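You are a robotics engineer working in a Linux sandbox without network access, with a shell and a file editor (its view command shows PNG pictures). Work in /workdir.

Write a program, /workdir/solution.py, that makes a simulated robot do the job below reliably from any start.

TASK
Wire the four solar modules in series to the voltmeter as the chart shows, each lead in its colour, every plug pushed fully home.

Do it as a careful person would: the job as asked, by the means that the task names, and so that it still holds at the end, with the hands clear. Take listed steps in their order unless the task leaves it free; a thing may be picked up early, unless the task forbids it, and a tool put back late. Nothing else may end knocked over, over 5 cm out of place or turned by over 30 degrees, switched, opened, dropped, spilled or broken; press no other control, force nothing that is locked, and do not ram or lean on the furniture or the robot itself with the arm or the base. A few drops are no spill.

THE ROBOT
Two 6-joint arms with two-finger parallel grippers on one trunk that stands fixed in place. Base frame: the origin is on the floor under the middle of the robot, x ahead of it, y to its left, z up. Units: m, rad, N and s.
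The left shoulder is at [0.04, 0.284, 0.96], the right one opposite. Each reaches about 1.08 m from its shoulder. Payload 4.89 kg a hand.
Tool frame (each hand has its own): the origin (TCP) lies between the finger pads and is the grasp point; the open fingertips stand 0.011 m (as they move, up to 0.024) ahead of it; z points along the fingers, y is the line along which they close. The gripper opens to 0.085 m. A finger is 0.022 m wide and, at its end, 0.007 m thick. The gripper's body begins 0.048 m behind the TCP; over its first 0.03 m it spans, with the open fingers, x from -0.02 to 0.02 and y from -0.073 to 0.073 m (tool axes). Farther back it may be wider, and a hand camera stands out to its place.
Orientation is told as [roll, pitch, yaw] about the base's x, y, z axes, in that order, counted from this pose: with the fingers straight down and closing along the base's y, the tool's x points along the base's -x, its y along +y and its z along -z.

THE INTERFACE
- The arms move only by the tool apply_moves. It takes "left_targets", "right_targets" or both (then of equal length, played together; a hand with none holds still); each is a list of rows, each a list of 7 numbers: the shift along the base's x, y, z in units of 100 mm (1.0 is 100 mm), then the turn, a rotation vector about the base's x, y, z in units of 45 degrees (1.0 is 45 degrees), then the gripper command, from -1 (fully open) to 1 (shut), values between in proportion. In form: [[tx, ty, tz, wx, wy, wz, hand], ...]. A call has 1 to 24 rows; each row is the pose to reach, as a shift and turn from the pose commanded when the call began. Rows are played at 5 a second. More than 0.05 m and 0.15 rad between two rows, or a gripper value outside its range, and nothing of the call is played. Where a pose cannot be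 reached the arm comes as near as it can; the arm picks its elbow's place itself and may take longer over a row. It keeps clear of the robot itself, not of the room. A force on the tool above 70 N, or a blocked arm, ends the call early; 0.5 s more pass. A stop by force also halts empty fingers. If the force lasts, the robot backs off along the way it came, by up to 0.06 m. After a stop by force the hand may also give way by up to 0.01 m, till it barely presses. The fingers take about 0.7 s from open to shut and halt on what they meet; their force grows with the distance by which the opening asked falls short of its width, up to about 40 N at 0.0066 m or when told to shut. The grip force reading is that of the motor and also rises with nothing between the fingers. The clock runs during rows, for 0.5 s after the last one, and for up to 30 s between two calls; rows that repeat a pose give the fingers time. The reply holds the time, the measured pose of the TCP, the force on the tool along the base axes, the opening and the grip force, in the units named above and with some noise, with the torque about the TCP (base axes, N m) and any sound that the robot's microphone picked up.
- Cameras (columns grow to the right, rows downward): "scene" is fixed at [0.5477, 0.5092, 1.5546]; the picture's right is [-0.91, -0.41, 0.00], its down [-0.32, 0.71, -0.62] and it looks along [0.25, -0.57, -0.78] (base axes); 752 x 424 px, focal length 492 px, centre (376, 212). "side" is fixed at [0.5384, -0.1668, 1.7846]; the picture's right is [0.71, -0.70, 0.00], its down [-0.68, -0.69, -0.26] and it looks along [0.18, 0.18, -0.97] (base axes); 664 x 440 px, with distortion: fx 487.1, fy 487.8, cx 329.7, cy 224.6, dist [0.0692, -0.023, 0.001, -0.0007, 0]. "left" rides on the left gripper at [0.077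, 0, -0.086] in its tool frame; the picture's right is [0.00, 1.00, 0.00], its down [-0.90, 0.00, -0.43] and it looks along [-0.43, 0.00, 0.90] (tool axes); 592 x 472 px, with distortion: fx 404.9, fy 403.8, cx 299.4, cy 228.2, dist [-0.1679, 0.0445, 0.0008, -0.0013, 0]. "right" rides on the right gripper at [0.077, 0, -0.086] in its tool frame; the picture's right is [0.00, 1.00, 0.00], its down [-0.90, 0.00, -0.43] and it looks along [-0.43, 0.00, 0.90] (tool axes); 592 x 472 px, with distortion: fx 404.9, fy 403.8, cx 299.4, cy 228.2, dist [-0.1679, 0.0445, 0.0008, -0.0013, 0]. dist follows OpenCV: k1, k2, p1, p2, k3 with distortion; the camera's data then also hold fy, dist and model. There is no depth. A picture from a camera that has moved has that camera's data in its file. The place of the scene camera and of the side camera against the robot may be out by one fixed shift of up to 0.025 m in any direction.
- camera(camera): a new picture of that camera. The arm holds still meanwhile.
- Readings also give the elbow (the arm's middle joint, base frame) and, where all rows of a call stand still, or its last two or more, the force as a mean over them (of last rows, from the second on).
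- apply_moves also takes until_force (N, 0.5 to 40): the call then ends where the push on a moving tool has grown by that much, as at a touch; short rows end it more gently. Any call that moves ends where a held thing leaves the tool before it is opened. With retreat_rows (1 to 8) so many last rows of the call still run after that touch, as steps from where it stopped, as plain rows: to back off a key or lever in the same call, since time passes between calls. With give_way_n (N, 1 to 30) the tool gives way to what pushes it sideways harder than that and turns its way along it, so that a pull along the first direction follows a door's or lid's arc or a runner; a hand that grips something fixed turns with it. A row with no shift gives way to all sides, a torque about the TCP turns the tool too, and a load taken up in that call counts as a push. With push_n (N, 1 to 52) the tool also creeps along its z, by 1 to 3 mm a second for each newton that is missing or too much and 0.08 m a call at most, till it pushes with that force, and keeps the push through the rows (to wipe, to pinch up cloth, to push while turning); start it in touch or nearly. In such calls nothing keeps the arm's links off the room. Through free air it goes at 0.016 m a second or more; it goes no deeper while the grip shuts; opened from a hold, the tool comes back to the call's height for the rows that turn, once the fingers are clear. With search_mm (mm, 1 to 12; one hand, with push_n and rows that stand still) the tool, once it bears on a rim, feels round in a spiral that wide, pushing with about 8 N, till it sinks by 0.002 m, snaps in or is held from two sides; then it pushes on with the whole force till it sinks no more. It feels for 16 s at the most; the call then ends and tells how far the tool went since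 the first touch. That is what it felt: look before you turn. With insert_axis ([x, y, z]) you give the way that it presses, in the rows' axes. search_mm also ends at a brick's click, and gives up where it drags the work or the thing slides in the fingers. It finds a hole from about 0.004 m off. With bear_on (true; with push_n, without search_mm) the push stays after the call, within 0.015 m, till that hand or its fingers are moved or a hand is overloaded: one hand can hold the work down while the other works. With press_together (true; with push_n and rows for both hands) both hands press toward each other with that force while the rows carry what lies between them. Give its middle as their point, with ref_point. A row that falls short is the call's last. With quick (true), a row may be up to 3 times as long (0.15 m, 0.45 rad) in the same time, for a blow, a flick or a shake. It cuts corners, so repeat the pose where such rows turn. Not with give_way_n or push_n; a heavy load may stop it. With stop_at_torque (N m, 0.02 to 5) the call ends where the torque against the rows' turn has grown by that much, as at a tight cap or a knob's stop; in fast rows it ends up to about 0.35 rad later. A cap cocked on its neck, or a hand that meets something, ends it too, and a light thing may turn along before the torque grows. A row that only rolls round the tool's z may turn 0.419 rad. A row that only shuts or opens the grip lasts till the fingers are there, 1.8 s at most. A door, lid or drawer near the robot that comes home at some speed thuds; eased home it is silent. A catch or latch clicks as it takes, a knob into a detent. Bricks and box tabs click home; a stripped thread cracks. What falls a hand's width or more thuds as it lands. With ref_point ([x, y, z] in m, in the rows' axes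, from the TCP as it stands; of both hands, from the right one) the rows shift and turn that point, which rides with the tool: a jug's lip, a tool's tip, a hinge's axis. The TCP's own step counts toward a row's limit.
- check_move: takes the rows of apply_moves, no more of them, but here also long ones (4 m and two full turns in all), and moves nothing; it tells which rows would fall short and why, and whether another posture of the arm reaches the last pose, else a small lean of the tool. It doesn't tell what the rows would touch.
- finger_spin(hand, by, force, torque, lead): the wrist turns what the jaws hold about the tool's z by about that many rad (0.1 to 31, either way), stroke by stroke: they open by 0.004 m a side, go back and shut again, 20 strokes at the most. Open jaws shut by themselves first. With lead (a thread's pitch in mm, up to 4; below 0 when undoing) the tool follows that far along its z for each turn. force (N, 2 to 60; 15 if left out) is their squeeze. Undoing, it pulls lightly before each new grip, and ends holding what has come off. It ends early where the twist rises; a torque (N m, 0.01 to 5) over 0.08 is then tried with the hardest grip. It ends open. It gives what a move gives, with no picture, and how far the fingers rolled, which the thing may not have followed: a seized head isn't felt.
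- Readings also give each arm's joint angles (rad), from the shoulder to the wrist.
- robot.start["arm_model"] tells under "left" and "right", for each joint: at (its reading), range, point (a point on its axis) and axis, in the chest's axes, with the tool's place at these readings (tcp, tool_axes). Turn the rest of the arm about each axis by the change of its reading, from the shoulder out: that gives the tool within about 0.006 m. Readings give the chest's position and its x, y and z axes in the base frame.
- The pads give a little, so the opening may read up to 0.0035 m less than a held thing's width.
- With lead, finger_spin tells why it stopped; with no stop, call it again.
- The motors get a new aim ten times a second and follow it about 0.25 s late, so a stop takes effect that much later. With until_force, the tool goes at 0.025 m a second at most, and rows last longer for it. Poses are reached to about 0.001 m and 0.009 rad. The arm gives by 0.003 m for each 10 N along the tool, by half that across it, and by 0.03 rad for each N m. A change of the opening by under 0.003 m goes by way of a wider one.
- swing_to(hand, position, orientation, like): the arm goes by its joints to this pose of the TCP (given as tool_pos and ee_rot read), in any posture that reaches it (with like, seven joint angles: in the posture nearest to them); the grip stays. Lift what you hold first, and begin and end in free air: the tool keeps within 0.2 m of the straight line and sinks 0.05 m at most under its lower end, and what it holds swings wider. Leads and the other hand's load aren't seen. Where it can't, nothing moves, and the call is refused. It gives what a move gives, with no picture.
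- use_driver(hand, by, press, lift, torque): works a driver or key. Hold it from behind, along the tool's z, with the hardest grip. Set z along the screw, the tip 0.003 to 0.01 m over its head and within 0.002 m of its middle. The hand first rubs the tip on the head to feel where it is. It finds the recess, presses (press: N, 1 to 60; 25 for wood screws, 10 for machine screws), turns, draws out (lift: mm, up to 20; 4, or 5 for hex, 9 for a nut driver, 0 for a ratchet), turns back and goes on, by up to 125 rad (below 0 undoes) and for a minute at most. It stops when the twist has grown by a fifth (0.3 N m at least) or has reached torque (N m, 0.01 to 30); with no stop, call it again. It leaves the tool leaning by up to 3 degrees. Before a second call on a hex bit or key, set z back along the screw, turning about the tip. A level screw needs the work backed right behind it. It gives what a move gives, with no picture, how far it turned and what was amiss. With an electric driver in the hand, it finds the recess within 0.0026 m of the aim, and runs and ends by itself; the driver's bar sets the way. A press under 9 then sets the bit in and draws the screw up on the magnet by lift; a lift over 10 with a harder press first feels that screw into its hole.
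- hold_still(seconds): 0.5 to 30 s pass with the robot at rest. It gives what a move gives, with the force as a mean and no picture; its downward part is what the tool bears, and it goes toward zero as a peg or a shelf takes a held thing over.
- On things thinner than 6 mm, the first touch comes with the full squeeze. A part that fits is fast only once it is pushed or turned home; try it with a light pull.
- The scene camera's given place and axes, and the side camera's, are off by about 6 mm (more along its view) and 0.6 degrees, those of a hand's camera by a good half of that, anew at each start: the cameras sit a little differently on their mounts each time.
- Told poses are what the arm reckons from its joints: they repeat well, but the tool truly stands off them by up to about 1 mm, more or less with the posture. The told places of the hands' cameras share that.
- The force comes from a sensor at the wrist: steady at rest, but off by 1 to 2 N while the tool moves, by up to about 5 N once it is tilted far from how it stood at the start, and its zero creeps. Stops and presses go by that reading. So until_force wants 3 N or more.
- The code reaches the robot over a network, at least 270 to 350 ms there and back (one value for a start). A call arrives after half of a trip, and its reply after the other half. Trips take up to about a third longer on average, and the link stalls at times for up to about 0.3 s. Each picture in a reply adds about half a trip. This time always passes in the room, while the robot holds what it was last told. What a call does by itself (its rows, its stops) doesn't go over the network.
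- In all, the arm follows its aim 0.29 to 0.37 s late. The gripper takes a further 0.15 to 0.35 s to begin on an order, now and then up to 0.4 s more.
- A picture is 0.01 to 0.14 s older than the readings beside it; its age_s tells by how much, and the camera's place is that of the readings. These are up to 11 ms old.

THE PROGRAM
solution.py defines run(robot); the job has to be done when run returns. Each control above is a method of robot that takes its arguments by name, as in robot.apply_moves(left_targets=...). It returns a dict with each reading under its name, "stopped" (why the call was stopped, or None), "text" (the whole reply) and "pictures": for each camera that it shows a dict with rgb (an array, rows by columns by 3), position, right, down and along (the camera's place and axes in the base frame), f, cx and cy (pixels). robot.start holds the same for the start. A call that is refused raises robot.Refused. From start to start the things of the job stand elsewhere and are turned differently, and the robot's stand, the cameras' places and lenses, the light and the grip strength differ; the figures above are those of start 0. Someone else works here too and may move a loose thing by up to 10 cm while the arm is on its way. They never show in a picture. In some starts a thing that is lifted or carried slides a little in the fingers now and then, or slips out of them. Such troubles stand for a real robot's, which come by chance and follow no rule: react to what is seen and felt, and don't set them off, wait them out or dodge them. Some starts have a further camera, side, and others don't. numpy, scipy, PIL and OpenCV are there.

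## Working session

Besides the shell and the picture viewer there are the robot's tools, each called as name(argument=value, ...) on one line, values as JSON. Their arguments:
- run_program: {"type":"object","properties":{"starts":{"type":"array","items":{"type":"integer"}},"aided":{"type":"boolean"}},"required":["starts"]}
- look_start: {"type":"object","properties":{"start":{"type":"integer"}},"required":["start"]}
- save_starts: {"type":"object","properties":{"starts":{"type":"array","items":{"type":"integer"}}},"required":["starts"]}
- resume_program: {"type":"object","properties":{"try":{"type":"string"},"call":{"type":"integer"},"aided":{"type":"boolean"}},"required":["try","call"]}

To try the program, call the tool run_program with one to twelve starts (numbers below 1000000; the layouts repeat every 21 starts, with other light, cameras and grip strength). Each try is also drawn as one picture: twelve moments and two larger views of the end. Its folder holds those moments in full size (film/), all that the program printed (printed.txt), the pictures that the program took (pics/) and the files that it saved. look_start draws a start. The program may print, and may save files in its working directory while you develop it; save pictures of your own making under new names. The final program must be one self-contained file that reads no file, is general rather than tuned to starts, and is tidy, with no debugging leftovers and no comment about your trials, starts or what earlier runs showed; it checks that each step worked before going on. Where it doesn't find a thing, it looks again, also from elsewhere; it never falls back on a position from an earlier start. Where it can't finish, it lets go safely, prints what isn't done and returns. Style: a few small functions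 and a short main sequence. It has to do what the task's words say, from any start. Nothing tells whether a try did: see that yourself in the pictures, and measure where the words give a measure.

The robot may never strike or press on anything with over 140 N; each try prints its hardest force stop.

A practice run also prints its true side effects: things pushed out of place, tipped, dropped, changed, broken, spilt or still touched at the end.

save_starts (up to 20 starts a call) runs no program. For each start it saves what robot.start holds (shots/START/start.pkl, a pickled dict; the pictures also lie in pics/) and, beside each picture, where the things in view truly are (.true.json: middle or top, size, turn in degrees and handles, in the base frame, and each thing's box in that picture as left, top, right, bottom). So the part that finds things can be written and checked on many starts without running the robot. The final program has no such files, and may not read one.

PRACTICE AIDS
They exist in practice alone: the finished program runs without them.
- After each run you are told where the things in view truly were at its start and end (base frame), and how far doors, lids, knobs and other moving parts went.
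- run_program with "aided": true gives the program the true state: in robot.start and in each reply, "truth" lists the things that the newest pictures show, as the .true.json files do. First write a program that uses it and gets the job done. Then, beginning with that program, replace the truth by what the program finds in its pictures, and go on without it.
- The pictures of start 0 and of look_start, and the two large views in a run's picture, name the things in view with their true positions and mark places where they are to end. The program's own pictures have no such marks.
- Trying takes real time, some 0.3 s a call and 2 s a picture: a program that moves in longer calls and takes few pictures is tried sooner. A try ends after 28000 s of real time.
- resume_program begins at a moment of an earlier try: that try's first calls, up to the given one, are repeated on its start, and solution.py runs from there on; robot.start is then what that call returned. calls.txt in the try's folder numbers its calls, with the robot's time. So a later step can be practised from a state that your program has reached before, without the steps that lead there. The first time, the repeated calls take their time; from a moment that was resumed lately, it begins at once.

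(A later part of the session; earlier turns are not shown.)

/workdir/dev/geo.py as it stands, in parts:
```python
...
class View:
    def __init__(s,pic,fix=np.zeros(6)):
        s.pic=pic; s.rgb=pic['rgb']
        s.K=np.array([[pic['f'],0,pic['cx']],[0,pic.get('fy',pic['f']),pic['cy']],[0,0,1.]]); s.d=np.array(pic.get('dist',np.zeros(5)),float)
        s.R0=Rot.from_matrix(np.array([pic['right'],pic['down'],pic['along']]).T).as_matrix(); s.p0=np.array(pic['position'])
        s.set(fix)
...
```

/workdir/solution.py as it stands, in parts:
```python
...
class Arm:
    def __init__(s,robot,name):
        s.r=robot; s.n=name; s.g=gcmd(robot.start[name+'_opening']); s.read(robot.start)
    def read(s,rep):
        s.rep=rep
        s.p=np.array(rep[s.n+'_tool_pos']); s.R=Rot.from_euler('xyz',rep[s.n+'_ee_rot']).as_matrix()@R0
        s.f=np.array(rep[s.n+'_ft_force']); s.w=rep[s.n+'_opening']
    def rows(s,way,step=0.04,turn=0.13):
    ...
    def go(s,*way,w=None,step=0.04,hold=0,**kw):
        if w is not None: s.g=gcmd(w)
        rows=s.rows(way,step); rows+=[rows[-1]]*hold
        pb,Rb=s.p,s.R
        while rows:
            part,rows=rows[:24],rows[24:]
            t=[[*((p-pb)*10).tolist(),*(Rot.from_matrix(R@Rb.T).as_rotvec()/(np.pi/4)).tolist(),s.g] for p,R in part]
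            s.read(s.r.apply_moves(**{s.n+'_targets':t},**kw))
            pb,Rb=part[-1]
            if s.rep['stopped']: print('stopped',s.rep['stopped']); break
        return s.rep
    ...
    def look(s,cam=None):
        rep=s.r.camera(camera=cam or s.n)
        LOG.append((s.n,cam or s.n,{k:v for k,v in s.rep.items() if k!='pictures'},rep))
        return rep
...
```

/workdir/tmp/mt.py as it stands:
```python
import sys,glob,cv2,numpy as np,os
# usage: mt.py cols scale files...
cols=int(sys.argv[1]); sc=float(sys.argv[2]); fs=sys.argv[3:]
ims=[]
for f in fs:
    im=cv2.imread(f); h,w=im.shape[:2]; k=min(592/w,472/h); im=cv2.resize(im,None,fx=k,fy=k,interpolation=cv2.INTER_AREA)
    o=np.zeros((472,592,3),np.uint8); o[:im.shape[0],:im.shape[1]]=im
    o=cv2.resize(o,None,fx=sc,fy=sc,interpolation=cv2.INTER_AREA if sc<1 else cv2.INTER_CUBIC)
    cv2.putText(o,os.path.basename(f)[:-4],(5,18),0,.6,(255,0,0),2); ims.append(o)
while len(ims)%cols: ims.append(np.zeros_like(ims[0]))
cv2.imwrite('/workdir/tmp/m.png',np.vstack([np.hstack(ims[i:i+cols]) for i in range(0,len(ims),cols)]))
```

View /workdir/tmp/m.png

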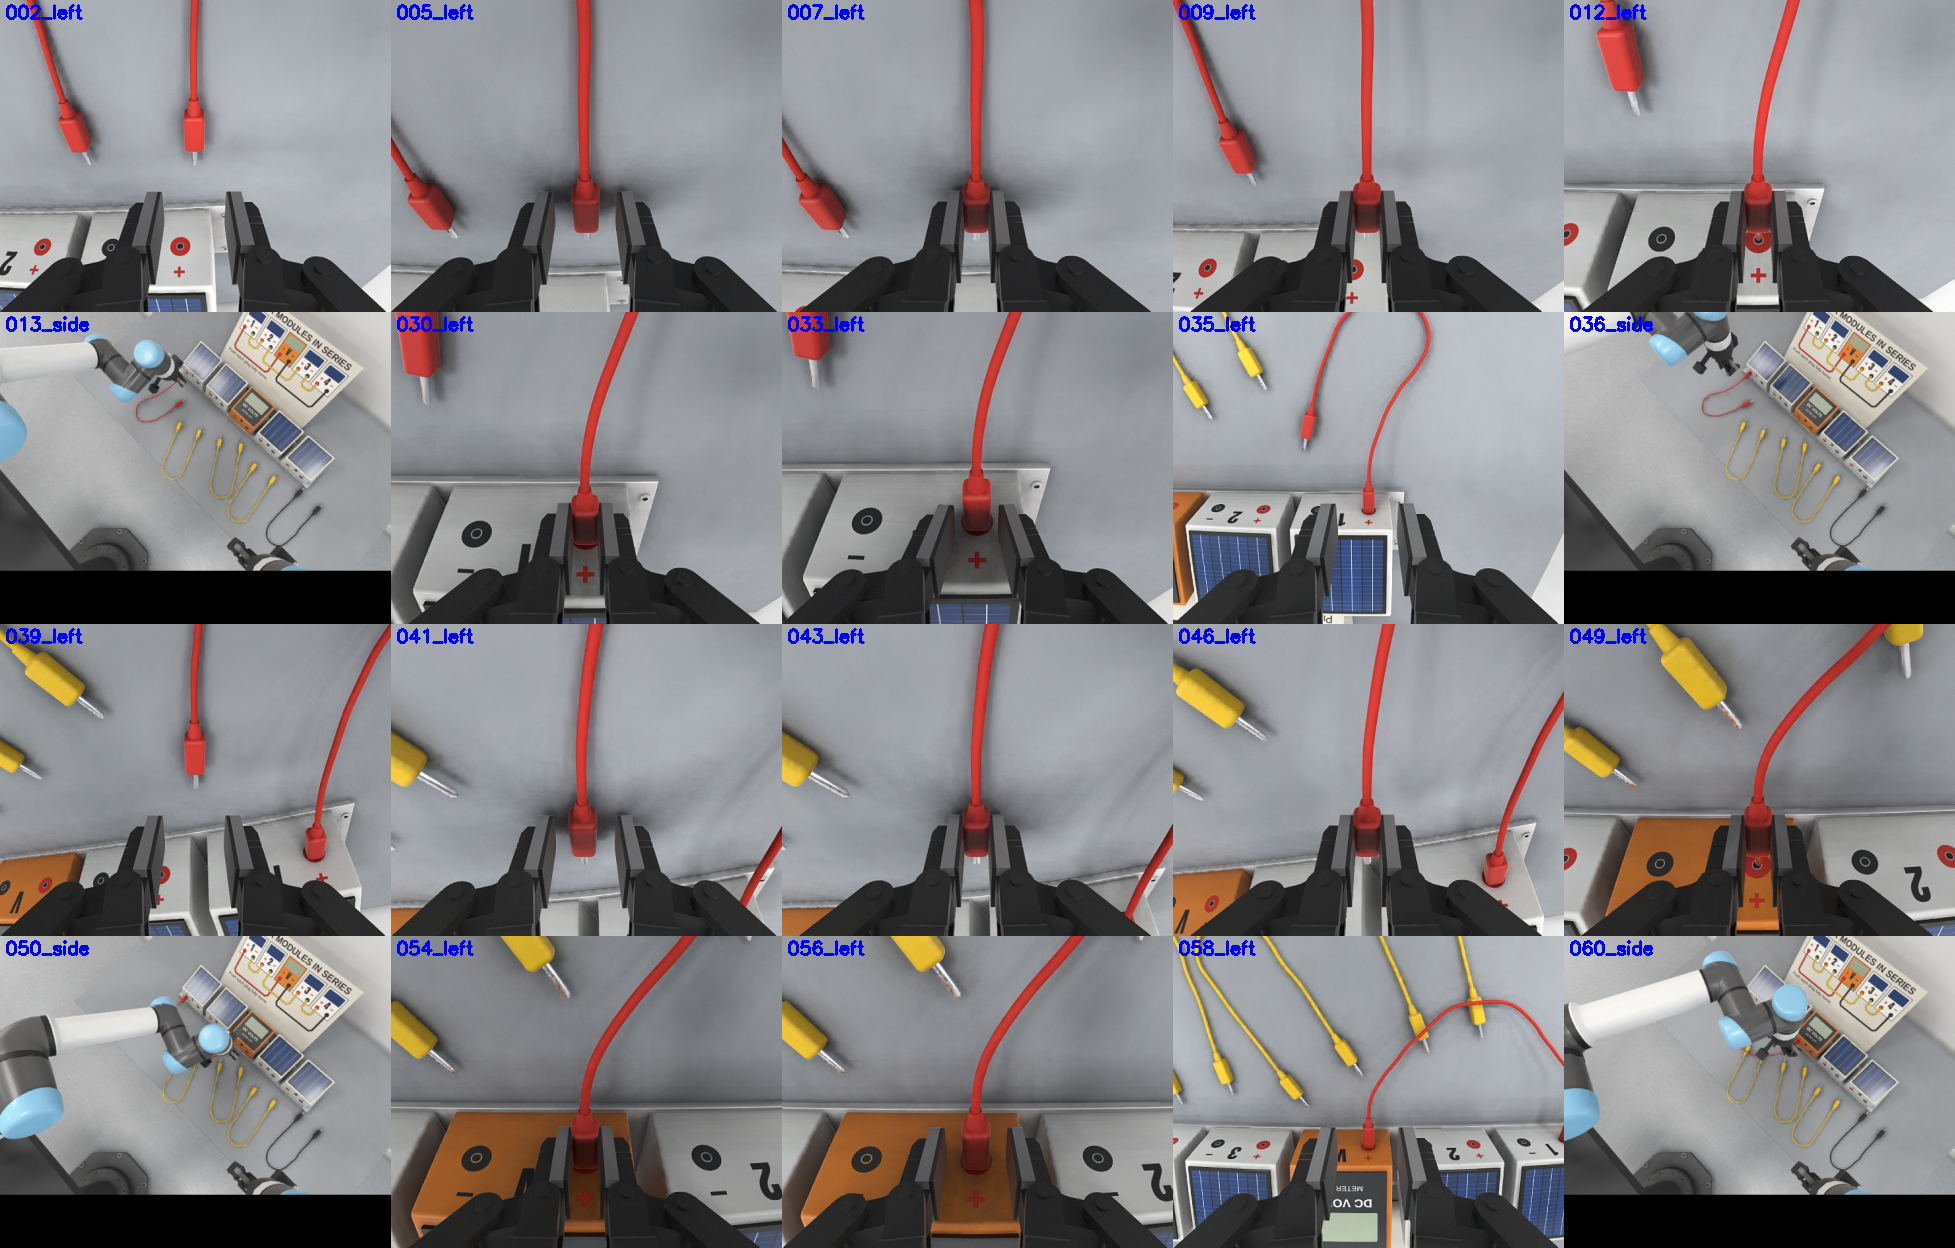

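```bash
cd /workdir; cat > dev/core.py <<'E'
import cv2
import numpy as np
from scipy import ndimage
from scipy.optimize import least_squares
from scipy.spatial.transform import Rotation

MM = 0.001
UP = np.array([0.0, 0.0, 1.0])
SIDES = {"left": 1, "right": -1}
SOCKET_HEIGHT, DISC_RADIUS = 42.5 * MM, 8.5 * MM
SOCKET_Y = np.array([box * 0.127 + pole * 0.03 for box in (2, 1, 0, -1, -2) for pole in (1, -1)])


def unit(v):
    return v / np.linalg.norm(v, axis=-1, keepdims=True)


def turn(yaw=0.0, pitch=0.0, roll=0.0):
    """Axes turned by these degrees; a positive pitch raises x."""
    return Rotation.from_euler("xyz", [roll, -pitch, yaw], degrees=True).as_matrix()


def tool_axes(yaw=0.0, tilt=0.0, roll=0.0):
    return turn(yaw, tilt, roll) @ np.diag([-1.0, 1.0, -1.0])


def grid(*axes):
    return np.stack(np.meshgrid(*axes, indexing="ij"), -1)


def sample(image, pixels):
    return ndimage.map_coordinates(image, [pixels[..., 1], pixels[..., 0]], order=1, mode="nearest")


class View:
    def __init__(self, hand, picture):
        self.hand, self.picture, self.rgb = hand, picture, picture["rgb"].astype(np.float32)
        self.focal = np.array([picture["f"], picture.get("fy", picture["f"])])
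        self.centre = np.array([picture["cx"], picture["cy"]])
        self.dist = np.array(picture.get("dist", np.zeros(5)), float)
        self.told = Rotation.from_matrix(np.array([picture[k] for k in ("right", "down", "along")]).T).as_matrix()
        self.remount(hand.mount)

    def remount(self, mount):
        self.place = self.picture["position"] + self.told @ mount[:3]
        self.axes = self.told @ Rotation.from_rotvec(mount[3:]).as_matrix()
        return self

    def project(self, points):
        local = (points - self.place) @ self.axes
        depth = np.maximum(local[..., 2], 0.01)
        x, y = local[..., 0] / depth, local[..., 1] / depth
        (k1, k2, p1, p2, k3), r = self.dist, x * x + y * y
        gain = 1 + r * (k1 + r * (k2 + r * k3)) + 2 * (p1 * y + p2 * x)
        return np.stack([x * gain + p2 * r, y * gain + p1 * r], -1) * self.focal + self.centre

    def ray(self, pixel):
        flat = cv2.undistortPoints(((pixel - self.centre) / self.focal).reshape(1, 1, 2), np.eye(3), self.dist)
        return unit(self.axes @ np.append(flat, 1))


class Hand:
    def __init__(self, robot, name):
        self.robot, self.name, self.side = robot, name, SIDES[name]
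        self.mount, self.gap = np.zeros(6), robot.start[name + "_opening"]
        self.read(robot.start)

    def read(self, reply):
        self.place = np.array(reply[self.name + "_tool_pos"])
        self.axes = Rotation.from_euler("xyz", reply[self.name + "_ee_rot"]).as_matrix() @ tool_axes()
        self.force, self.opening = np.array(reply[self.name + "_ft_force"]), reply[self.name + "_opening"]

    def row(self, shift=np.zeros(3), rotation=np.zeros(3)):
        return [*(shift * 10).tolist(), *(rotation * 4 / np.pi).tolist(), max(-1.0, 1 - 2 * self.gap / 0.085)]

    def rows(self, poses, step=0.04, least=1):
        rows, place, axes = [], self.place, self.axes
        for next_place, next_axes in poses:
            shift, rotation = next_place - place, Rotation.from_matrix(next_axes @ axes.T).as_rotvec()
            count = int(np.ceil(max(least, np.linalg.norm(shift) / step, np.linalg.norm(rotation) / 0.13)))
            for part in np.arange(1, count + 1) / count:
                turned = Rotation.from_rotvec(part * rotation) * Rotation.from_matrix(axes @ self.axes.T)
                rows.append(self.row(place + part * shift - self.place, turned.as_rotvec()))
            place, axes = next_place, next_axes
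        return rows

    def play(self, rows, **options):
        reply = self.robot.apply_moves(**{self.name + "_targets": rows}, **options)
        self.read(reply)
        return reply

    def move(self, *poses, step=0.04, **options):
        """Go through the poses and settle; False if something stopped the arm."""
        rows = self.rows(poses, step)
        if len(rows) <= 22:
            return not self.play(rows + rows[-1:] * 2, **options)["stopped"]
        if len(poses) == 1:
            half = Rotation.from_matrix([self.axes, poses[0][1]]).mean().as_matrix()
            poses = (((self.place + poses[0][0]) / 2, half), poses[0])
        return all(self.move(pose, step=step, **options) for pose in poses)

    def grip(self, gap):
        self.gap = gap
        self.play([self.row()])

    def look(self):
        return View(self, self.robot.camera(camera=self.name)["pictures"][self.name])


def look_with_both(hands, poses):
    count = max(len(hand.rows([pose])) for hand, pose in zip(hands, poses))
    rows = {hand.name + "_targets": hand.rows([pose], least=count) for hand, pose in zip(hands, poses)}
    reply = hands[0].robot.apply_moves(**{key: (way + way[-1:] * 2)[:24] for key, way in rows.items()})
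    for hand in hands:
        hand.read(reply)
    return [hand.look() for hand in hands]


class Rail:
    def __init__(self, middle, yaw):
        self.middle, self.yaw, self.axes = np.array(middle), yaw, turn(yaw)
        self.origin = self.middle - SOCKET_HEIGHT * UP
        self.sockets = self.middle + SOCKET_Y[:, None] * self.axes[:, 1]

    def point(self, x, y, z):
        return self.origin + self.axes @ [x, y, z]


def find_meter(views):
    normal, moment = np.zeros((3, 3)), np.zeros(3)
    for view in views:
        r, g, b = np.moveaxis(cv2.blur(view.rgb, (3, 3)) / np.median(view.rgb[:300], axis=(0, 1)), -1, 0)
        orange = ndimage.binary_opening((g > 0.42 * r) & (g < 0.68 * r) & (b < 0.7 * g) & (r > 0.5), iterations=3)
        labels, count = ndimage.label(orange)
        if count:
            ray = view.ray(np.argwhere(labels == np.bincount(labels[orange]).argmax()).mean(0)[::-1])
            across = np.eye(3) - np.outer(ray, ray)
            normal, moment = normal + across, moment + across @ view.place
    return np.linalg.solve(normal, moment) if np.linalg.eigvalsh(normal)[0] > 0.01 else None


def find_disc(view, guess, axes, reach):
    """The pixel of the centre of the socket's disc within reach of the guess, or None."""
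    face, green = axes[:, 1:].T, view.rgb[..., 1]
    pixel = view.project(guess)
    if (pixel < 15).any() or (pixel > np.array(green.shape[::-1]) - 15).any():
        return None
    span = np.arange(-reach - 13 * MM, reach + 13 * MM, MM / 2)
    points = guess + grid(span, span) @ face
    outside = np.hypot(*np.mgrid[-26:27, -26:27]) * MM / 2 > DISC_RADIUS
    match = cv2.matchTemplate(np.log(sample(green, view.project(points)) + 10), np.float32(outside), cv2.TM_CCOEFF_NORMED)
    _, score, _, (column, row) = cv2.minMaxLoc(match)
    centre = points[row + 26, column + 26]
    angle, radii = np.arange(48) * np.pi / 24, np.arange(6.05, 11, 0.1) * MM
    waves = np.c_[np.cos(angle), np.sin(angle), np.cos(2 * angle), np.sin(2 * angle), np.ones(48)]
    for _ in range(2):
        spokes = sample(green, view.project(centre + (waves[:, :2] @ face)[:, None] * radii[:, None]))
        dark, light = spokes[:, :8].mean(1), spokes[:, -8:].mean(1)
        rim = (6 + 5 * (light - spokes.mean(1)) / np.maximum(light - dark, 1)) * MM
        shape = np.linalg.lstsq(waves, rim, rcond=None)[0]
        centre = centre + shape[:2] @ face
    return view.project(centre) if score > 0.75 and np.std(rim - waves @ shape) < 0.25 * MM else None


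def fit_rail(hands, views, rail, reach):
    seen = [(view, k, find_disc(view.remount(view.hand.mount), socket, rail.axes, reach))
            for view in views for k, socket in enumerate(rail.sockets)]
    seen = [entry for entry in seen if entry[2] is not None]

    def misfit(x):
        sockets = Rail(x[:3], np.degrees(x[3])).sockets
        for view in views:
            view.remount(x[4:].reshape(2, 6)[hands.index(view.hand)])
        return np.concatenate([view.project(sockets[k]) - pixel for view, k, pixel in seen] + [x[4:] * 50])

    start = np.r_[rail.middle, np.radians(rail.yaw), hands[0].mount, hands[1].mount]
    fit = least_squares(misfit, start, x_scale=MM, loss="soft_l1", f_scale=0.5)
    hands[0].mount, hands[1].mount = fit.x[4:].reshape(2, 6)
    print("rail", len(seen), (fit.x * 1000).round(1).tolist(), np.std(fit.fun[:-12]).round(2))
    return Rail(fit.x[:3], np.degrees(fit.x[3]))


def find_rail(hands):
    views = look_with_both(hands, [(np.array([0.62, 0.16 * hand.side, 1.02]), tool_axes(0, 25)) for hand in hands])
    rail = Rail(find_meter(views), 0.0)
    print("meter", rail.middle)
    rail = fit_rail(hands, views, rail, 25 * MM)
    for x, y, z, yaw, tilt, roll in [(-0.13, 0.15, 0.17, 0, 20, 0), (-0.08, 0.2, 0.09, -30, 20, 0), (-0.08, 0.15, 0.1, 0, 50, 0),
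                                     (-0.07, 0.15, 0.1, 30, 25, -25), (-0.05, 0.2, 0.12, 0, 0, 0)]:
        views += look_with_both(hands, [(rail.point(x, y * hand.side, z), rail.axes @ tool_axes(yaw * hand.side, tilt, roll * hand.side))
                                        for hand in hands])
        rail = fit_rail(hands, views, rail, 15 * MM)
    return rail
E
cat > dev/rec.py <<'E'

import pickle, time
class Recorder:
    def __init__(s, robot):
        s.r=robot; s.start=robot.start; s.log=[]; s.last={k:v for k,v in robot.start.items() if k not in('pictures','text','arm_model')}; s.tag=''; s.n=0
    def camera(s, camera):
        rep=s.r.camera(camera=camera); s.n+=1
        pic=dict(rep['pictures'][camera]); pic['rgb']=cv2.imencode('.png',pic['rgb'])[1]
        s.log.append(dict(tag=s.tag,cam=camera,pic=pic,truth=rep.get('truth'),state=s.last,call=s.n)); return rep
    def __getattr__(s,name):
        def f(**kw):
            rep=getattr(s.r,name)(**kw); s.n+=1
            if 't' in rep: s.last={k:v for k,v in rep.items() if k not in('pictures','text','truth')}
            extra=[l for l in rep['text'].split('\n') if not l.startswith(('right_','chest','left_','left joints','right joints','t:'))]
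            if extra: print('   [call %d t=%s]'%(s.n,rep.get('t')),extra)
            return rep
        return f
    def dump(s): pickle.dump(s.log,open('log.pkl','wb'))
E
cat > dev/e3.py <<'E'

import itertools
TILT=20
def survey(hands, rail):
    views=[]
    for h in hands: h.gap=0.085
    for x,y,z,tilt in [(-0.25,0.12,0.36,0),(-0.17,0.32,0.35,-10)]:
        views+=look_with_both(hands,[(rail.point(x,y*h.side,z),rail.axes@tool_axes(0,tilt)) for h in hands])
    return views
def true_leads(robot):
    leads={}
    for e in robot.log[-4:]:
        key=None
        for t in e['truth']:
            if t['name'].endswith('lead'): key=(t['name'].split()[0],tuple(t['centre'])); key=next((k for k in leads if k[0]==key[0] and np.linalg.norm(np.subtract(k[1],key[1]))<0.004),key); leads.setdefault(key,[])
            elif t['name'].endswith('plug') and key and t['name'].startswith(key[0]):
                if all(np.linalg.norm(np.subtract(t['centre'],q['centre']))>0.005 for v in leads.values() for q in v): leads[key].append(t)
    return [(k[0],v) for k,v in leads.items()]
def stretch(h,p,R): return np.linalg.norm((p-0.242*R[:,2])[:2]-[0.06,0.42*h.side])
def grasp_pose(t,rail,clear):
    yaw=(t['yaw']+180)%180-90; d=turn(yaw)[:,0]; R=tool_axes(yaw,TILT)
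    body=np.array(t['centre'])-0.004*d; body[2]=max(body[2],0.7465)
    tip=body+0.001*d; tip[2]=body[2]-0.0065+clear+0.011*np.sin(np.radians(TILT))
    return tip-0.0237*R[:,2],R,body,d
def near(robot,p): 
    ts=[t for t in robot.log[-1]['truth'] if 'plug' in t['name']]
    return min(ts,key=lambda t:np.linalg.norm(np.array(t['centre'])-p)) if ts else None
def brief(t): return t and (t['name'],t['centre'],t['yaw'],t['tilt'])
def do(robot,h,rail,t,k):
    tcp,R,body,d=grasp_pose(t,rail,0.0042); h.gap=0.028
    top=tool_axes((t['yaw']+180)%180-90,0)
    h.move((tcp+0.07*UP,R)); robot.tag='hover'; h.look()
    t2=near(robot,t['centre'])
    if t2 is None or np.linalg.norm(np.subtract(t2['centre'],t['centre']))>0.003: print('MOVED',brief(t),brief(t2)); return
    h.move((tcp+0.02*UP,R)); robot.tag='low'; h.look()
    t2=near(robot,t['centre'])
    if t2 is None or np.linalg.norm(np.subtract(t2['centre'],t['centre']))>0.003: print('MOVED low',brief(t),brief(t2)); h.move((tcp+0.1*UP,R)); return
    h.move((tcp,R),step=0.004,until_force=6)
    h.grip(0); print(' grip',h.opening,h.force)
    if not 0.011<h.opening<0.015:
        robot.tag='badgrip'; h.look(); h.grip(0.028); h.move((tcp+0.1*UP,R)); return
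    off=h.axes.T@(body+0.033*d-h.place); off[1]=0
    R2=rail.axes@tool_axes(0,TILT); X=rail.axes[:,0]; goal=rail.sockets[k]-R2@off
    over=goal-0.04*X+0.02*UP
    h.move((np.r_[tcp[:2],over[2]],R),step=0.015); robot.tag='lift'; h.look()
    h.move((over,R2),(goal-0.022*X,R2),step=0.015); robot.tag='held'; h.look(); print(' held',h.opening,h.force,brief(near(robot,h.place)),(h.place+h.axes@off-0.029*X).round(4))
    if h.opening>0.011:
        h.move((goal-0.004*X,R2),step=0.01); robot.tag='aim'; h.look()
        ok=h.move((goal+0.007*X,R2),step=0.0015,until_force=7); print(' enter',ok,((h.place-goal)*1000).round(1),h.force)
        if (h.place-goal)@X>0.004:
            n=0.0215-(h.place-goal)@X
            rep=h.play([h.row(X*s) for s in list(np.linspace(0,n,9)[1:])+[n]*2],until_force=32); print(' push',((h.place-goal)*1000).round(1),h.force)
        else:
            rep=h.play([h.row()],push_n=25,search_mm=4,insert_axis=X.tolist(),ref_point=(h.axes@off).tolist()); print(' search',((h.place-goal)*1000).round(1),h.force,rep[h.name+'_ee_rot'])
        h.play([h.row(h.force*0.00015)]*2); print(' relax',h.force)
    h.grip(0.028); robot.tag='released'; h.look(); print(' end',brief(near(robot,rail.sockets[k])),(rail.sockets[k]-0.011*X).round(4))
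    h.move((h.place-0.06*h.axes[:,2],h.axes))
def run(robot):
    robot=Recorder(robot); t0=time.time()
    try:
        hands=[Hand(robot,n) for n in SIDES]; robot.tag='cal'
        rail=find_rail(hands)
        pairs={'red':[(0,4)],'black':[(9,5)],'yellow':[(1,2),(8,7),(3,6)]}; rank={1:0,2:0,8:0,7:0,3:1,6:1,0:2,4:2.2,9:2,5:2.2}
        tried=[]
        for step in range(14):
            robot.tag='survey'; survey(hands,rail); leads=true_leads(robot)
            seat=lambda t:next((k for k in range(10) if np.linalg.norm(rail.sockets[k]-[0.011,0,0]-t['centre'])<0.006),None)
            taken={seat(t) for c,v in leads for t in v}; opts=[]
            for c,v in leads:
                if len(v)!=2: print('odd lead',c,len(v)); continue
                for t,m in (v,v[::-1]):
                    if seat(t) is not None: continue
                    for a,b in [p[::s] for p in pairs[c] for s in (1,-1)]:
                        if a in taken or (seat(m)!=b if seat(m) is not None else b in taken): continue
                        for h in hands:
                            tcp,R,_,_=grasp_pose(t,rail,0.004); R2=tool_axes(0,TILT)
                            s=max(stretch(h,tcp,R),stretch(h,rail.sockets[a]-[0.02,0,0],R2))
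                            cost=rank[a]-(seat(m) is not None)*1.5+5*(abs(t['centre'][1]-rail.sockets[a][1])**1.5+abs(m['centre'][1]-rail.sockets[b][1])**1.5)+0.1*s+(s>0.905)*20+3*sum(np.linalg.norm(np.subtract(q,t['centre']))<0.02 for q in tried)
                            opts.append((cost,s,h,t,a))
            if not opts: break
            cost,s,h,t,a=min(opts,key=lambda o:o[0]); print(step,h.name,brief(t),'->',a,round(cost,2),round(s,3),'call',robot.n,round(time.time()-t0))
            if s>0.915: break
            tried.append(t['centre']); do(robot,h,rail,t,a)
    finally: robot.dump()
    print('DONE',sorted(k for k in taken if k is not None))
E
cat dev/core.py dev/rec.py dev/e3.py > solution.py
```

```text
(no output)
```

run_program(starts=[1,4], aided=true)

```text
start 1: the program ran to its end; ended at 565 s after 354 calls; force stops 0; side effects: none; picture: runs/005_start1/film.png
truly, at the start (base frame, m): red lead middle [0.626, 0.115, 0.743]; red plug middle [0.728, 0.194, 0.746], turned -71.0 degrees; red plug middle [0.752, 0.117, 0.747], turned -70.0 degrees; yellow lead middle [0.741, 0.114, 0.743]; yellow plug middle [0.856, 0.169, 0.746], turned -83.0 degrees; yellow plug middle [0.866, 0.089, 0.746], turned -83.0 degrees; yellow lead middle [0.698, -0.024, 0.743]; yellow plug middle [0.825, -0.024, 0.746], turned -109.0 degrees; yellow plug middle [0.8, -0.1, 0.746], turned -109.0 degrees; yellow lead middle [0.674, -0.172, 0.743]; yellow plug middle [0.802, -0.171, 0.746], turned -108.0 degrees; yellow plug middle [0.777, -0.248, 0.746], turned -108.0 degrees; black lead middle [0.676, -0.361, 0.743]; black plug middle [0.79, -0.303, 0.746], turned -81.0 degrees; black plug middle [0.802, -0.382, 0.746], turned -81.0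 degrees
truly, at the end (base frame, m): red lead middle [0.777, 0.146, 0.759]; red plug middle [0.886, 0.254, 0.782], turned -90.0 degrees; red plug middle [0.867, -0.005, 0.749], turned -129.0 degrees; yellow lead middle [0.802, 0.207, 0.76]; yellow plug middle [0.886, 0.194, 0.782], turned -90.0 degrees; yellow plug middle [0.886, 0.127, 0.782], turned -90.0 degrees; yellow lead middle [0.775, -0.028, 0.759]; yellow plug middle [0.886, 0.067, 0.782], turned -90.0 degrees; yellow plug middle [0.886, -0.127, 0.782], turned -90.0 degrees; yellow lead middle [0.769, -0.221, 0.757]; yellow plug middle [0.886, -0.187, 0.782], turned -90.0 degrees; yellow plug middle [0.886, -0.254, 0.782], turned -90.0 degrees; black lead middle [0.783, -0.188, 0.766]; black plug middle [0.886, -0.06, 0.782], turned -90.0 degrees; black plug middle [0.886, -0.314, 0.782], turned -90.0 degrees; wiring chart middle [1.157, -0.083, 0.873], turned -92.0 degrees
1]
 end ('red plug', [0.864, -0.008, 0.749], -132.0, 74) [ 8.849e-01 -3.000e-04  7.822e-01]
10 right ('black plug', [0.802, -0.382, 0.746], -81.0, 90) -> 9 2.76 0.741 call 264 604
 grip 0.0132 [-0.1 -0.9  0.9]
 held 0.0127 [-0.4 -0.7  0.5] ('black plug', [0.845, -0.315, 0.782], -90.0, 90) [ 0.8448 -0.3142  0.782 ]
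 enter True [ 6.3  0.3 -0.2] [-3.7 -0.8  0.6]
   [call 278 t=442.3] ['heard: snap']
 push [18.5  0.4  0.2] [-13.1  -1.3   1.2]
 relax [-9.1 -0.1  0.4]
 end ('black plug', [0.886, -0.314, 0.782], -90.0, 90) [ 0.885  -0.3143  0.7822]
11 right ('black plug', [0.83, -0.276, 0.746], -92.0, 90) -> 5 1.28 0.817 call 288 643
 grip 0.0127 [-0.3 -0.1  1.2]
 held 0.0127 [-0.7 -0.3  0.1] ('black plug', [0.845, -0.061, 0.782], -90.0, 90) [ 0.8441 -0.0604  0.7816]
 enter True [ 6.9  0.2 -0.2] [-3.6 -0.3  0.7]
   [call 302 t=480.9] ['heard: snap']
 push [18.9  0.2  0.2] [-11.9  -0.7   1.5]
 relax [-8.2 -0.7  0.8]
 end ('black plug', [0.886, -0.06, 0.782], -90.0, 90) [ 0.8849 -0.0603  0.7822]
12 left ('red plug', [0.864, -0.008, 0.749], -132.0, 74) -> 4 3.79 0.845 call 312 708
 grip 0.0127 [ 0.8 -0.6  0.2]
 held 0.0132 [ 0.9 -0.9 -0.2] ('red plug', [0.844, -0.001, 0.783], -90.0, 74) [ 8.445e-01 -6.000e-04  7.823e-01]
   [call 325 t=515.0] ["stopped in row 8 (left hand): the force on the tool changed by as much as was asked; the commanded pose now lies on the row's line, as far along as the tool got"]
 enter False [2.2 0.2 1.2] [-0.3 -0.6 -0.1]
   [call 326 t=524.0] ['the left tool went since the first touch: [0.0072, 0.0002, 0.0072]', 'stopped in row 1 (left hand): it sank and bears again, or is held from two sides; the commanded pose is now the measured one']
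 search [ 9.3 -0.1  7.7] [-1.  -0.3  0.4] [0.005, -0.314, 0.0]
 relax [-1.8 -0.2 -0.2]
 end ('red plug', [0.872, 0.001, 0.779], -91.0, 96) [ 8.849e-01 -3.000e-04  7.822e-01]
13 right ('red plug', [0.872, 0.001, 0.779], -91.0, 96) -> 4 3.78 0.845 call 336 768
 grip 0.0132 [ 0.3 -1.7  0.6]
 held 0.0127 [-0.3 -0.4  0.6] ('red plug', [0.845, -0.002, 0.778], -90.0, 72) [ 0.846  -0.0011  0.7821]
   [call 349 t=556.7] ["stopped in row 9 (right hand): the force on the tool changed by as much as was asked; the commanded pose now lies on the row's line, as far along as the tool got"]
 enter False [ 4.  -0.3 -0.3] [-0.9 -0.6  0.5]
 push [18.   0.7  1.1] [-10.2  -0.4   3.3]
 relax [-7.1  0.2  1.5]
 end ('red plug', [0.867, -0.005, 0.749], -129.0, 74) [ 8.849e-01 -3.000e-04  7.822e-01]
DONE [0, 1, 2, 3, 5, 6, 7, 8, 9]

start 4: the program ran to its end; ended at 511 s after 318 calls; force stops 0; side effects: none; picture: runs/005_start4/film.png
truly, at the start (base frame, m): red lead middle [0.599, 0.258, 0.742]; red plug middle [0.723, 0.288, 0.746], turned -95.0 degrees; red plug middle [0.716, 0.208, 0.746], turned -95.0 degrees; yellow lead middle [0.696, 0.1, 0.743]; yellow plug middle [0.823, 0.121, 0.746], turned -99.0 degrees; yellow plug middle [0.81, 0.042, 0.746], turned -99.0 degrees; yellow lead middle [0.718, -0.144, 0.743]; yellow plug middle [0.84, -0.106, 0.746], turned -92.0 degrees; yellow plug middle [0.839, -0.186, 0.746], turned -91.0 degrees; yellow lead middle [0.625, -0.149, 0.743]; yellow plug middle [0.749, -0.117, 0.747], turned -92.0 degrees; yellow plug middle [0.744, -0.195, 0.746], turned -93.0 degrees; black lead middle [0.671, -0.262, 0.743]; black plug middle [0.795, -0.294, 0.746], turned -123.0 degrees; black plug middle [0.752, -0.362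, 0.746], turned -123.0 degrees
truly, at the end (base frame, m): red lead middle [0.783, 0.127, 0.761]; red plug middle [0.886, 0.254, 0.782], turned -90.0 degrees; red plug middle [0.883, 0.0, 0.782], turned -90.0 degrees; yellow lead middle [0.865, 0.083, 0.785]; yellow plug middle [0.886, 0.193, 0.782], turned -89.0 degrees; yellow plug middle [0.886, 0.127, 0.782], turned -90.0 degrees; yellow lead middle [0.775, -0.031, 0.76]; yellow plug middle [0.886, 0.067, 0.782], turned -90.0 degrees; yellow plug middle [0.886, -0.127, 0.782], turned -90.0 degrees; yellow lead middle [0.797, -0.175, 0.759]; yellow plug middle [0.885, -0.187, 0.782], turned -91.0 degrees; yellow plug middle [0.886, -0.254, 0.782], turned -90.0 degrees; black lead middle [0.784, -0.187, 0.764]; black plug middle [0.886, -0.06, 0.782], turned -90.0 degrees; black plug middle [0.886, -0.314, 0.782], turned -90.0 degrees
 0.3] [-4.1 -3.9 -0.7]
   [call 197 t=320.9] ['heard: snap']
 push [18.5 -0.6  0.4] [-13.1  -5.6  -0.7]
 relax [-5.  -0.8 -1.4]
 end ('yellow plug', [0.886, -0.127, 0.782], -90.0, 90) [ 0.8854 -0.1275  0.7817]
8 left ('red plug', [0.723, 0.288, 0.746], -95.0, 90) -> 0 2.58 0.753 call 207 518
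 grip 0.0128 [-1.4 -0.7 -0.7]
 held 0.0128 [-1.4 -1.2 -0.6] ('red plug', [0.846, 0.253, 0.781], -90.0, 90) [0.8462 0.2532 0.7809]
 enter True [7.4 0.2 0.3] [-4.8 -1.2 -0.6]
   [call 221 t=358.9] ['heard: snap']
 push [18.1  0.3  0.2] [-13.4  -1.    2.4]
 relax [-5.5 -1.1 -0.1]
 end ('red plug', [0.886, 0.254, 0.782], -90.0, 90) [0.8859 0.2535 0.7817]
9 left ('red plug', [0.717, 0.207, 0.746], -96.0, 90) -> 4 1.26 0.846 call 231 558
   [call 236 t=380.1] ["stopped in row 8 (left hand): the force on the tool changed by as much as was asked; the commanded pose now lies on the row's line, as far along as the tool got"]
 grip 0.0 [-1.8 -1.9  3.1]
10 right ('black plug', [0.752, -0.362, 0.746], -123.0, 90) -> 9 2.69 0.741 call 246 584
 grip 0.0132 [-0.2 -1.7 -1. ]
 held 0.0132 [-0.1 -2.1 -1. ] ('black plug', [0.845, -0.314, 0.782], -90.0, 90) [ 0.8454 -0.3147  0.7816]
 enter True [ 6.4 -0.5  0.3] [-3.6 -5.  -0.6]
   [call 260 t=418.1] ['heard: snap']
 push [19.  -1.   0.3] [-9.6 -6.   0.1]
 relax [-4.  -2.5 -0.4]
 end ('black plug', [0.886, -0.314, 0.782], -90.0, 90) [ 0.8852 -0.3145  0.7817]
11 right ('black plug', [0.841, -0.281, 0.746], -104.0, 90) -> 5 1.3 0.817 call 270 623
 grip 0.0132 [-0.1 -1.8 -0.8]
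 held 0.0128 [-0.4 -1.8 -1.4] ('black plug', [0.846, -0.059, 0.782], -90.0, 91) [ 0.8457 -0.0601  0.782 ]
 enter True [ 6.2 -0.8  0. ] [-3.5 -3.8 -0.3]
   [call 284 t=457.3] ['heard: snap']
 push [18.3 -0.6  0.6] [-13.6  -7.4   0.7]
 relax [-7.3 -3.8  0.4]
 end ('black plug', [0.886, -0.06, 0.782], -90.0, 90) [ 0.8855 -0.0605  0.7817]
12 left ('red plug', [0.735, 0.2, 0.746], -138.0, 90) -> 4 4.23 0.846 call 294 683
 grip 0.0132 [-0.3  0.3  1.4]
 held 0.0132 [-1.6 -0.1  0. ] ('red plug', [0.846, 0.0, 0.784], -90.0, 86) [ 8.456e-01 -2.000e-04  7.821e-01]
   [call 307 t=493.9] ["stopped in row 8 (left hand): the force on the tool changed by as much as was asked; the commanded pose now lies on the row's line, as far along as the tool got"]
 enter False [ 4.4 -0.1  0.5] [-1.2  0.1  1.8]
 push [15.  -0.6  0.8] [-21.9   5.2   5. ]
 relax [-10.    0.4   1.4]
 end ('red plug', [0.883, 0.0, 0.782], -90.0, 90) [ 8.856e-01 -5.000e-04  7.817e-01]
DONE [0, 1, 2, 3, 4, 5, 6, 7, 8, 9]
```

```bash
cd /workdir; for s in 1 4; do grep -E "^(rail|meter)" runs/005_start$s/printed.txt | sed -n '1,3p;$p'; grep -E "^[0-9]| grip|MOVED|odd|enter False" runs/005_start$s/printed.txt | head -22| cut -c1-110; done; python3 tmp/mt.py 2 1.3 $(ls runs/005_start1/film/* | tail -2) $(ls runs/005_start4/film/* | tail -2); ls runs/005_start1/film/; ls -la --time-style=full-iso runs/005_start*/{film.png,printed.txt,solution.py}
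```

```text
meter [ 0.92124436 -0.02986013  0.77590493]
rail 17 [899.0, -31.6, 781.9, -1.6, -1.7, 0.5, -0.1, -0.2, -4.4, 1.8, 1.7, -0.5, 0.1, 0.2, 2.0, -4.7] 0.03
rail 29 [899.5, -30.6, 781.1, 1.1, -1.0, -2.7, 0.7, -5.6, -3.6, 0.1, 1.0, -0.4, 1.4, 0.5, 5.3, -6.5] 0.04
rail 55 [895.9, -30.3, 782.2, 0.4, -0.9, -4.4, -2.6, -6.2, -3.2, 1.1, 1.5, -2.1, -2.3, 0.3, 4.8, -6.2] 0.22
0 right ('yellow plug', [0.777, -0.248, 0.746], -108.0, 90) -> 8 0.09 0.752 call 24 30
 grip 0.0127 [-0.1  0.1  1. ]
1 right ('yellow plug', [0.813, -0.162, 0.746], -81.0, 90) -> 7 -1.4 0.769 call 48 73
 grip 0.0132 [0.1 0.  1.5]
2 left ('yellow plug', [0.856, 0.169, 0.746], -83.0, 90) -> 1 0.13 0.767 call 72 135
 grip 0.0127 [ 0.5 -0.6  0.3]
3 left ('yellow plug', [0.866, 0.089, 0.746], -82.0, 90) -> 2 -1.38 0.792 call 96 194
 grip 0.0132 [ 0.3 -0.6  0.4]
4 right ('yellow plug', [0.8, -0.1, 0.746], -109.0, 90) -> 6 1.24 0.789 call 120 250
 grip 0.0132 [-0.1 -0.3  1.3]
5 left ('yellow plug', [0.831, -0.019, 0.746], -83.0, 90) -> 3 -0.29 0.814 call 144 309
 grip 0.0132 [ 0.3 -0.2  0.7]
6 left ('red plug', [0.728, 0.195, 0.746], -74.0, 90) -> 0 2.4 0.752 call 168 369
 grip 0.0132 [-0.3 -0.8  4. ]
7 left ('red plug', [0.844, 0.192, 0.746], -110.0, 90) -> 4 1.21 0.845 call 192 437
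 grip 0.0135 [ 0.6 -0.2  7.1]
 enter False [ 3.1 -0.6  0.2] [ 0.  -0.5 -0.3]
8 left ('red plug', [0.863, -0.004, 0.749], -128.0, 74) -> 4 0.79 0.845 call 216 505
 grip 0.0132 [ 0.6 -0.6  0.3]
 enter False [ 2.9 -0.2  0.5] [-0.2 -0.2 -0.1]
9 right ('red plug', [0.873, 0.001, 0.779], -92.0, 95) -> 4 0.78 0.845 call 240 555
 grip 0.0132 [-0.2 -0.2  0.9]
meter [ 0.91971127 -0.02892749  0.7763334 ]
rail 17 [896.5, -31.0, 783.0, -0.9, -3.5, -0.1, -0.1, 0.1, -0.6, -1.6, 3.5, 0.2, 0.1, -0.1, -1.4, -0.8] 0.03
rail 29 [895.5, -30.9, 782.5, 0.1, -3.8, -1.8, -0.5, -1.2, 0.2, -1.9, 3.8, 0.8, -0.6, 3.3, -1.6, -1.7] 0.05
rail 55 [896.5, -30.5, 781.7, -1.3, -3.7, -1.2, 1.0, -0.3, 0.7, -0.9, 3.9, 1.1, 0.4, 3.9, -1.3, -1.3] 0.3
0 right ('yellow plug', [0.744, -0.195, 0.746], -93.0, 90) -> 8 0.24 0.752 call 24 29
 grip 0.0132 [-0.1 -0.9 -0.4]
1 right ('yellow plug', [0.762, -0.118, 0.746], -63.0, 90) -> 7 -1.33 0.77 call 48 85
 grip 0.0132 [-1.3 -0.7 -0.6]
2 left ('yellow plug', [0.823, 0.121, 0.746], -99.0, 90) -> 1 0.3 0.768 call 72 157
 grip 0.0132 [-0.9 -0.8 -1.1]
3 left ('yellow plug', [0.812, 0.04, 0.746], -113.0, 90) -> 2 -1.29 0.79 call 96 217
 grip 0.0128 [-1.1 -0.2 -0.8]
4 right ('yellow plug', [0.839, -0.186, 0.746], -91.0, 90) -> 6 1.51 0.79 call 120 272
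 grip 0.0132 [-1.2 -1.3 -1.7]
 enter False [ 3.3 -0.6 -0.3] [-1.8 -2.6 -1.3]
5 right ('yellow plug', [0.864, -0.128, 0.746], -79.0, 90) -> 6 1.43 0.79 call 144 414
 grip 0.0 [-0.7 -3.5  0. ]
6 left ('yellow plug', [0.843, -0.1, 0.746], -98.0, 90) -> 3 1.43 0.856 call 159 439
 grip 0.0128 [-0.9 -1.4  2.9]
7 right ('yellow plug', [0.864, -0.133, 0.746], -124.0, 90) -> 6 2.58 0.802 call 183 478
 grip 0.0132 [-0.3 -2.8  0.2]
8 left ('red plug', [0.723, 0.288, 0.746], -95.0, 90) -> 0 2.58 0.753 call 207 518
 grip 0.0128 [-1.4 -0.7 -0.7]
9 left ('red plug', [0.717, 0.207, 0.746], -96.0, 90) -> 4 1.26 0.846 call 231 558
 grip 0.0 [-1.8 -1.9  3.1]
10 right ('black plug', [0.752, -0.362, 0.746], -123.0, 90) -> 9 2.69 0.741 call 246 584
00_0s.png
01_25s.png
02_49s.png
03_80s.png
04_104s.png
05_133s.png
06_167s.png
07_210s.png
08_264s.png
09_369s.png
10_458s.png
11_565s.png
-rw-r--r-- 1 agent agent 1337538 1970-01-01 00:00:00.000000000 +0000 runs/005_start1/film.png
-rw-r--r-- 1 agent agent    8236 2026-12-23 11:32:14.302240631 +0000 runs/005_start1/printed.txt
-rw-r--r-- 1 agent agent   15486 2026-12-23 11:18:45.272550574 +0000 runs/005_start1/solution.py
-rw-r--r-- 1 agent agent 1350679 1970-01-01 00:00:00.000000000 +0000 runs/005_start4/film.png
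-rw-r--r-- 1 agent agent    6705 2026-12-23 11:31:29.254242654 +0000 runs/005_start4/printed.txt
-rw-r--r-- 1 agent agent   15486 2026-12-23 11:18:46.727001426 +0000 runs/005_start4/solution.py
```

View /workdir/runs/005_start4/film.png

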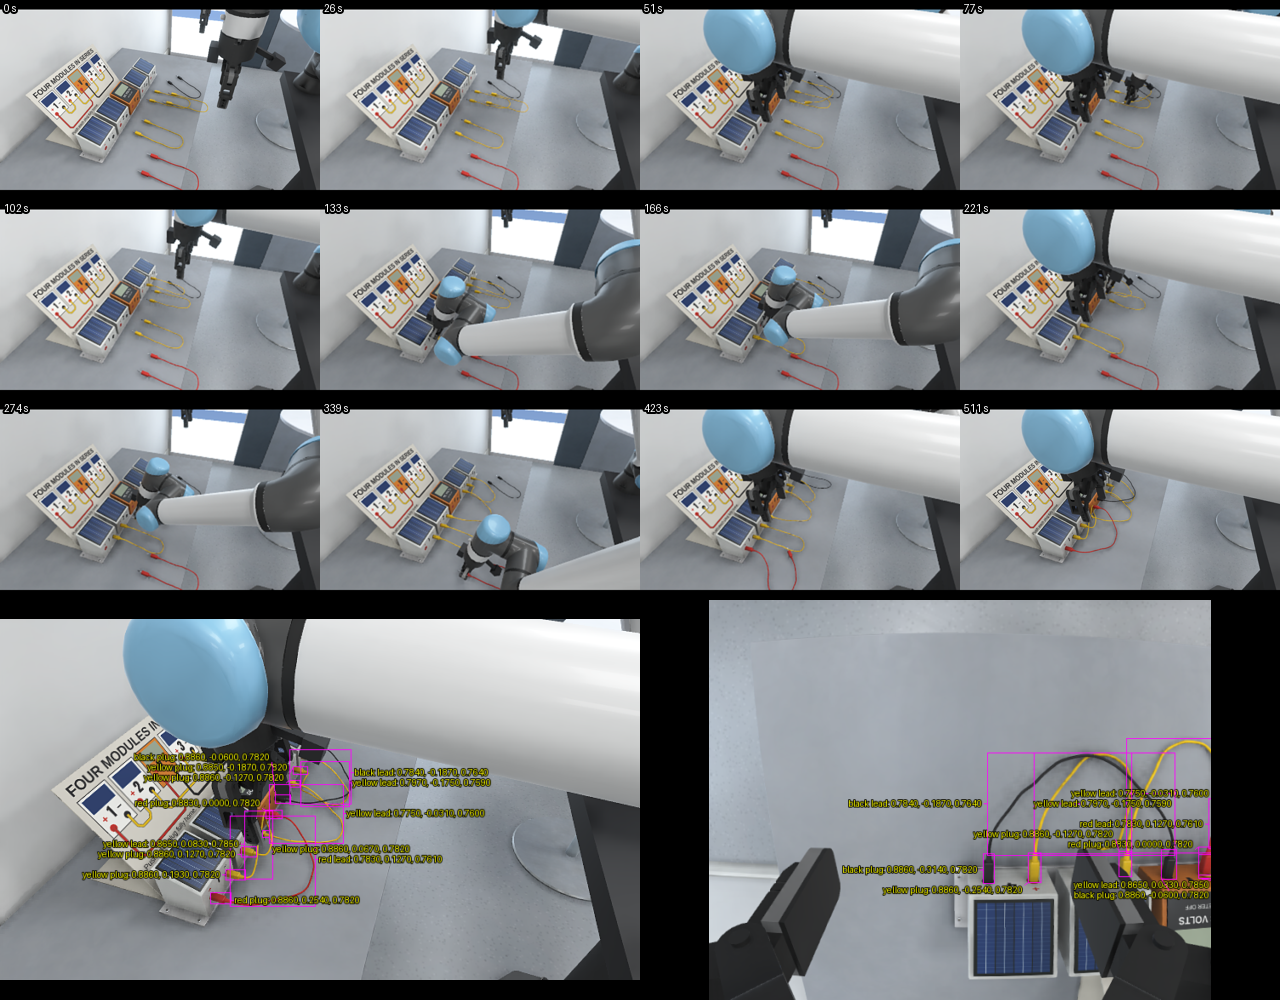

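```bash
cd /workdir; cat > dev/off.py <<'E'
import sys,pickle,re,cv2,numpy as np,importlib.util,ast
def module(path):
    sp=importlib.util.spec_from_file_location('m',path); m=importlib.util.module_from_spec(sp); sys.modules['m']=m; sp.loader.exec_module(m); return m
class H:
    def __init__(s,name,mount): s.name=name; s.mount=np.array(mount); s.side=1 if name=='left' else -1
def load(run,M):
    log=pickle.load(open(run+'/log.pkl','rb'))
    l=[l for l in open(run+'/printed.txt') if l.startswith('rail')][-1]
    x=np.array(ast.literal_eval(re.search(r'\[.*\]',l).group(0)))/1000
    rail=M.Rail(x[:3],np.degrees(x[3])); mounts={'left':x[4:10],'right':x[10:16]}
    def view(e):
        pic=dict(e['pic']); pic['rgb']=cv2.imdecode(pic['rgb'],1); c=e['cam']; h=H(c,mounts[c]); M.Hand.read(h,e['state']); return M.View(h,pic)
    return log,rail,view
def surveys(log):
    out=[];cur=[]
    for e in log+[{'tag':''}]:
        if e['tag']=='survey':
            cur.append(e)
            if len(cur)==4: out.append(cur); cur=[]
        else: cur=[]
    return out
def top(vs,res=0.0015,z=0.745):
    xs=np.arange(0.93,0.55,-res); ys=np.arange(0.45,-0.51,-res); P=np.stack(np.meshgrid(xs,ys,[z],indexing='ij'),-1)[:,:,0]
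    out=np.zeros(P.shape,np.uint8); best=np.full(P.shape[:2],1e9)
    for v in vs:
        uv=v.project(P).astype(np.float32); im=cv2.remap(v.rgb,uv[...,0],uv[...,1],cv2.INTER_LINEAR)
        c=np.abs(uv[...,0]-300)+1000*((uv[...,1]<0)|((uv[...,1]>290)&(np.abs(uv[...,0]-300)>120)))
        out[c<best]=im[c<best]; best=np.minimum(best,c)
    return out[...,::-1].copy(), lambda p:(int(round((0.45-p[1])/res)),int(round((0.93-p[0])/res)))
def tile(ims,cols,name='/workdir/tmp/m.png',sc=1):
    ims=list(ims)
    while len(ims)%cols: ims.append(np.zeros_like(ims[0]))
    im=np.vstack([np.hstack(ims[i:i+cols]) for i in range(0,len(ims),cols)])
    cv2.imwrite(name,cv2.resize(im,None,fx=sc,fy=sc,interpolation=cv2.INTER_AREA) if sc!=1 else im)
E
cat > tmp/a.py <<'E'
import sys; sys.path.insert(0,'dev')
from off import *
M=module('dev/core.py'); ims=[]
for s,sel in ((1,[0,2,4,6,7,8,12,13]),(4,[0,1,2,4,5,7,8,9,10,13])):
    log,rail,view=load(f'runs/005_start{s}',M)
    for i,es in enumerate(surveys(log)):
        if i in sel:
            im,_=top([view(e) for e in es]); cv2.putText(im,f'{s}:{i}',(5,20),0,.7,(255,0,0),2); ims.append(im)
tile(ims,3)
E
python3 tmp/a.py
```

```text
(no output)
```

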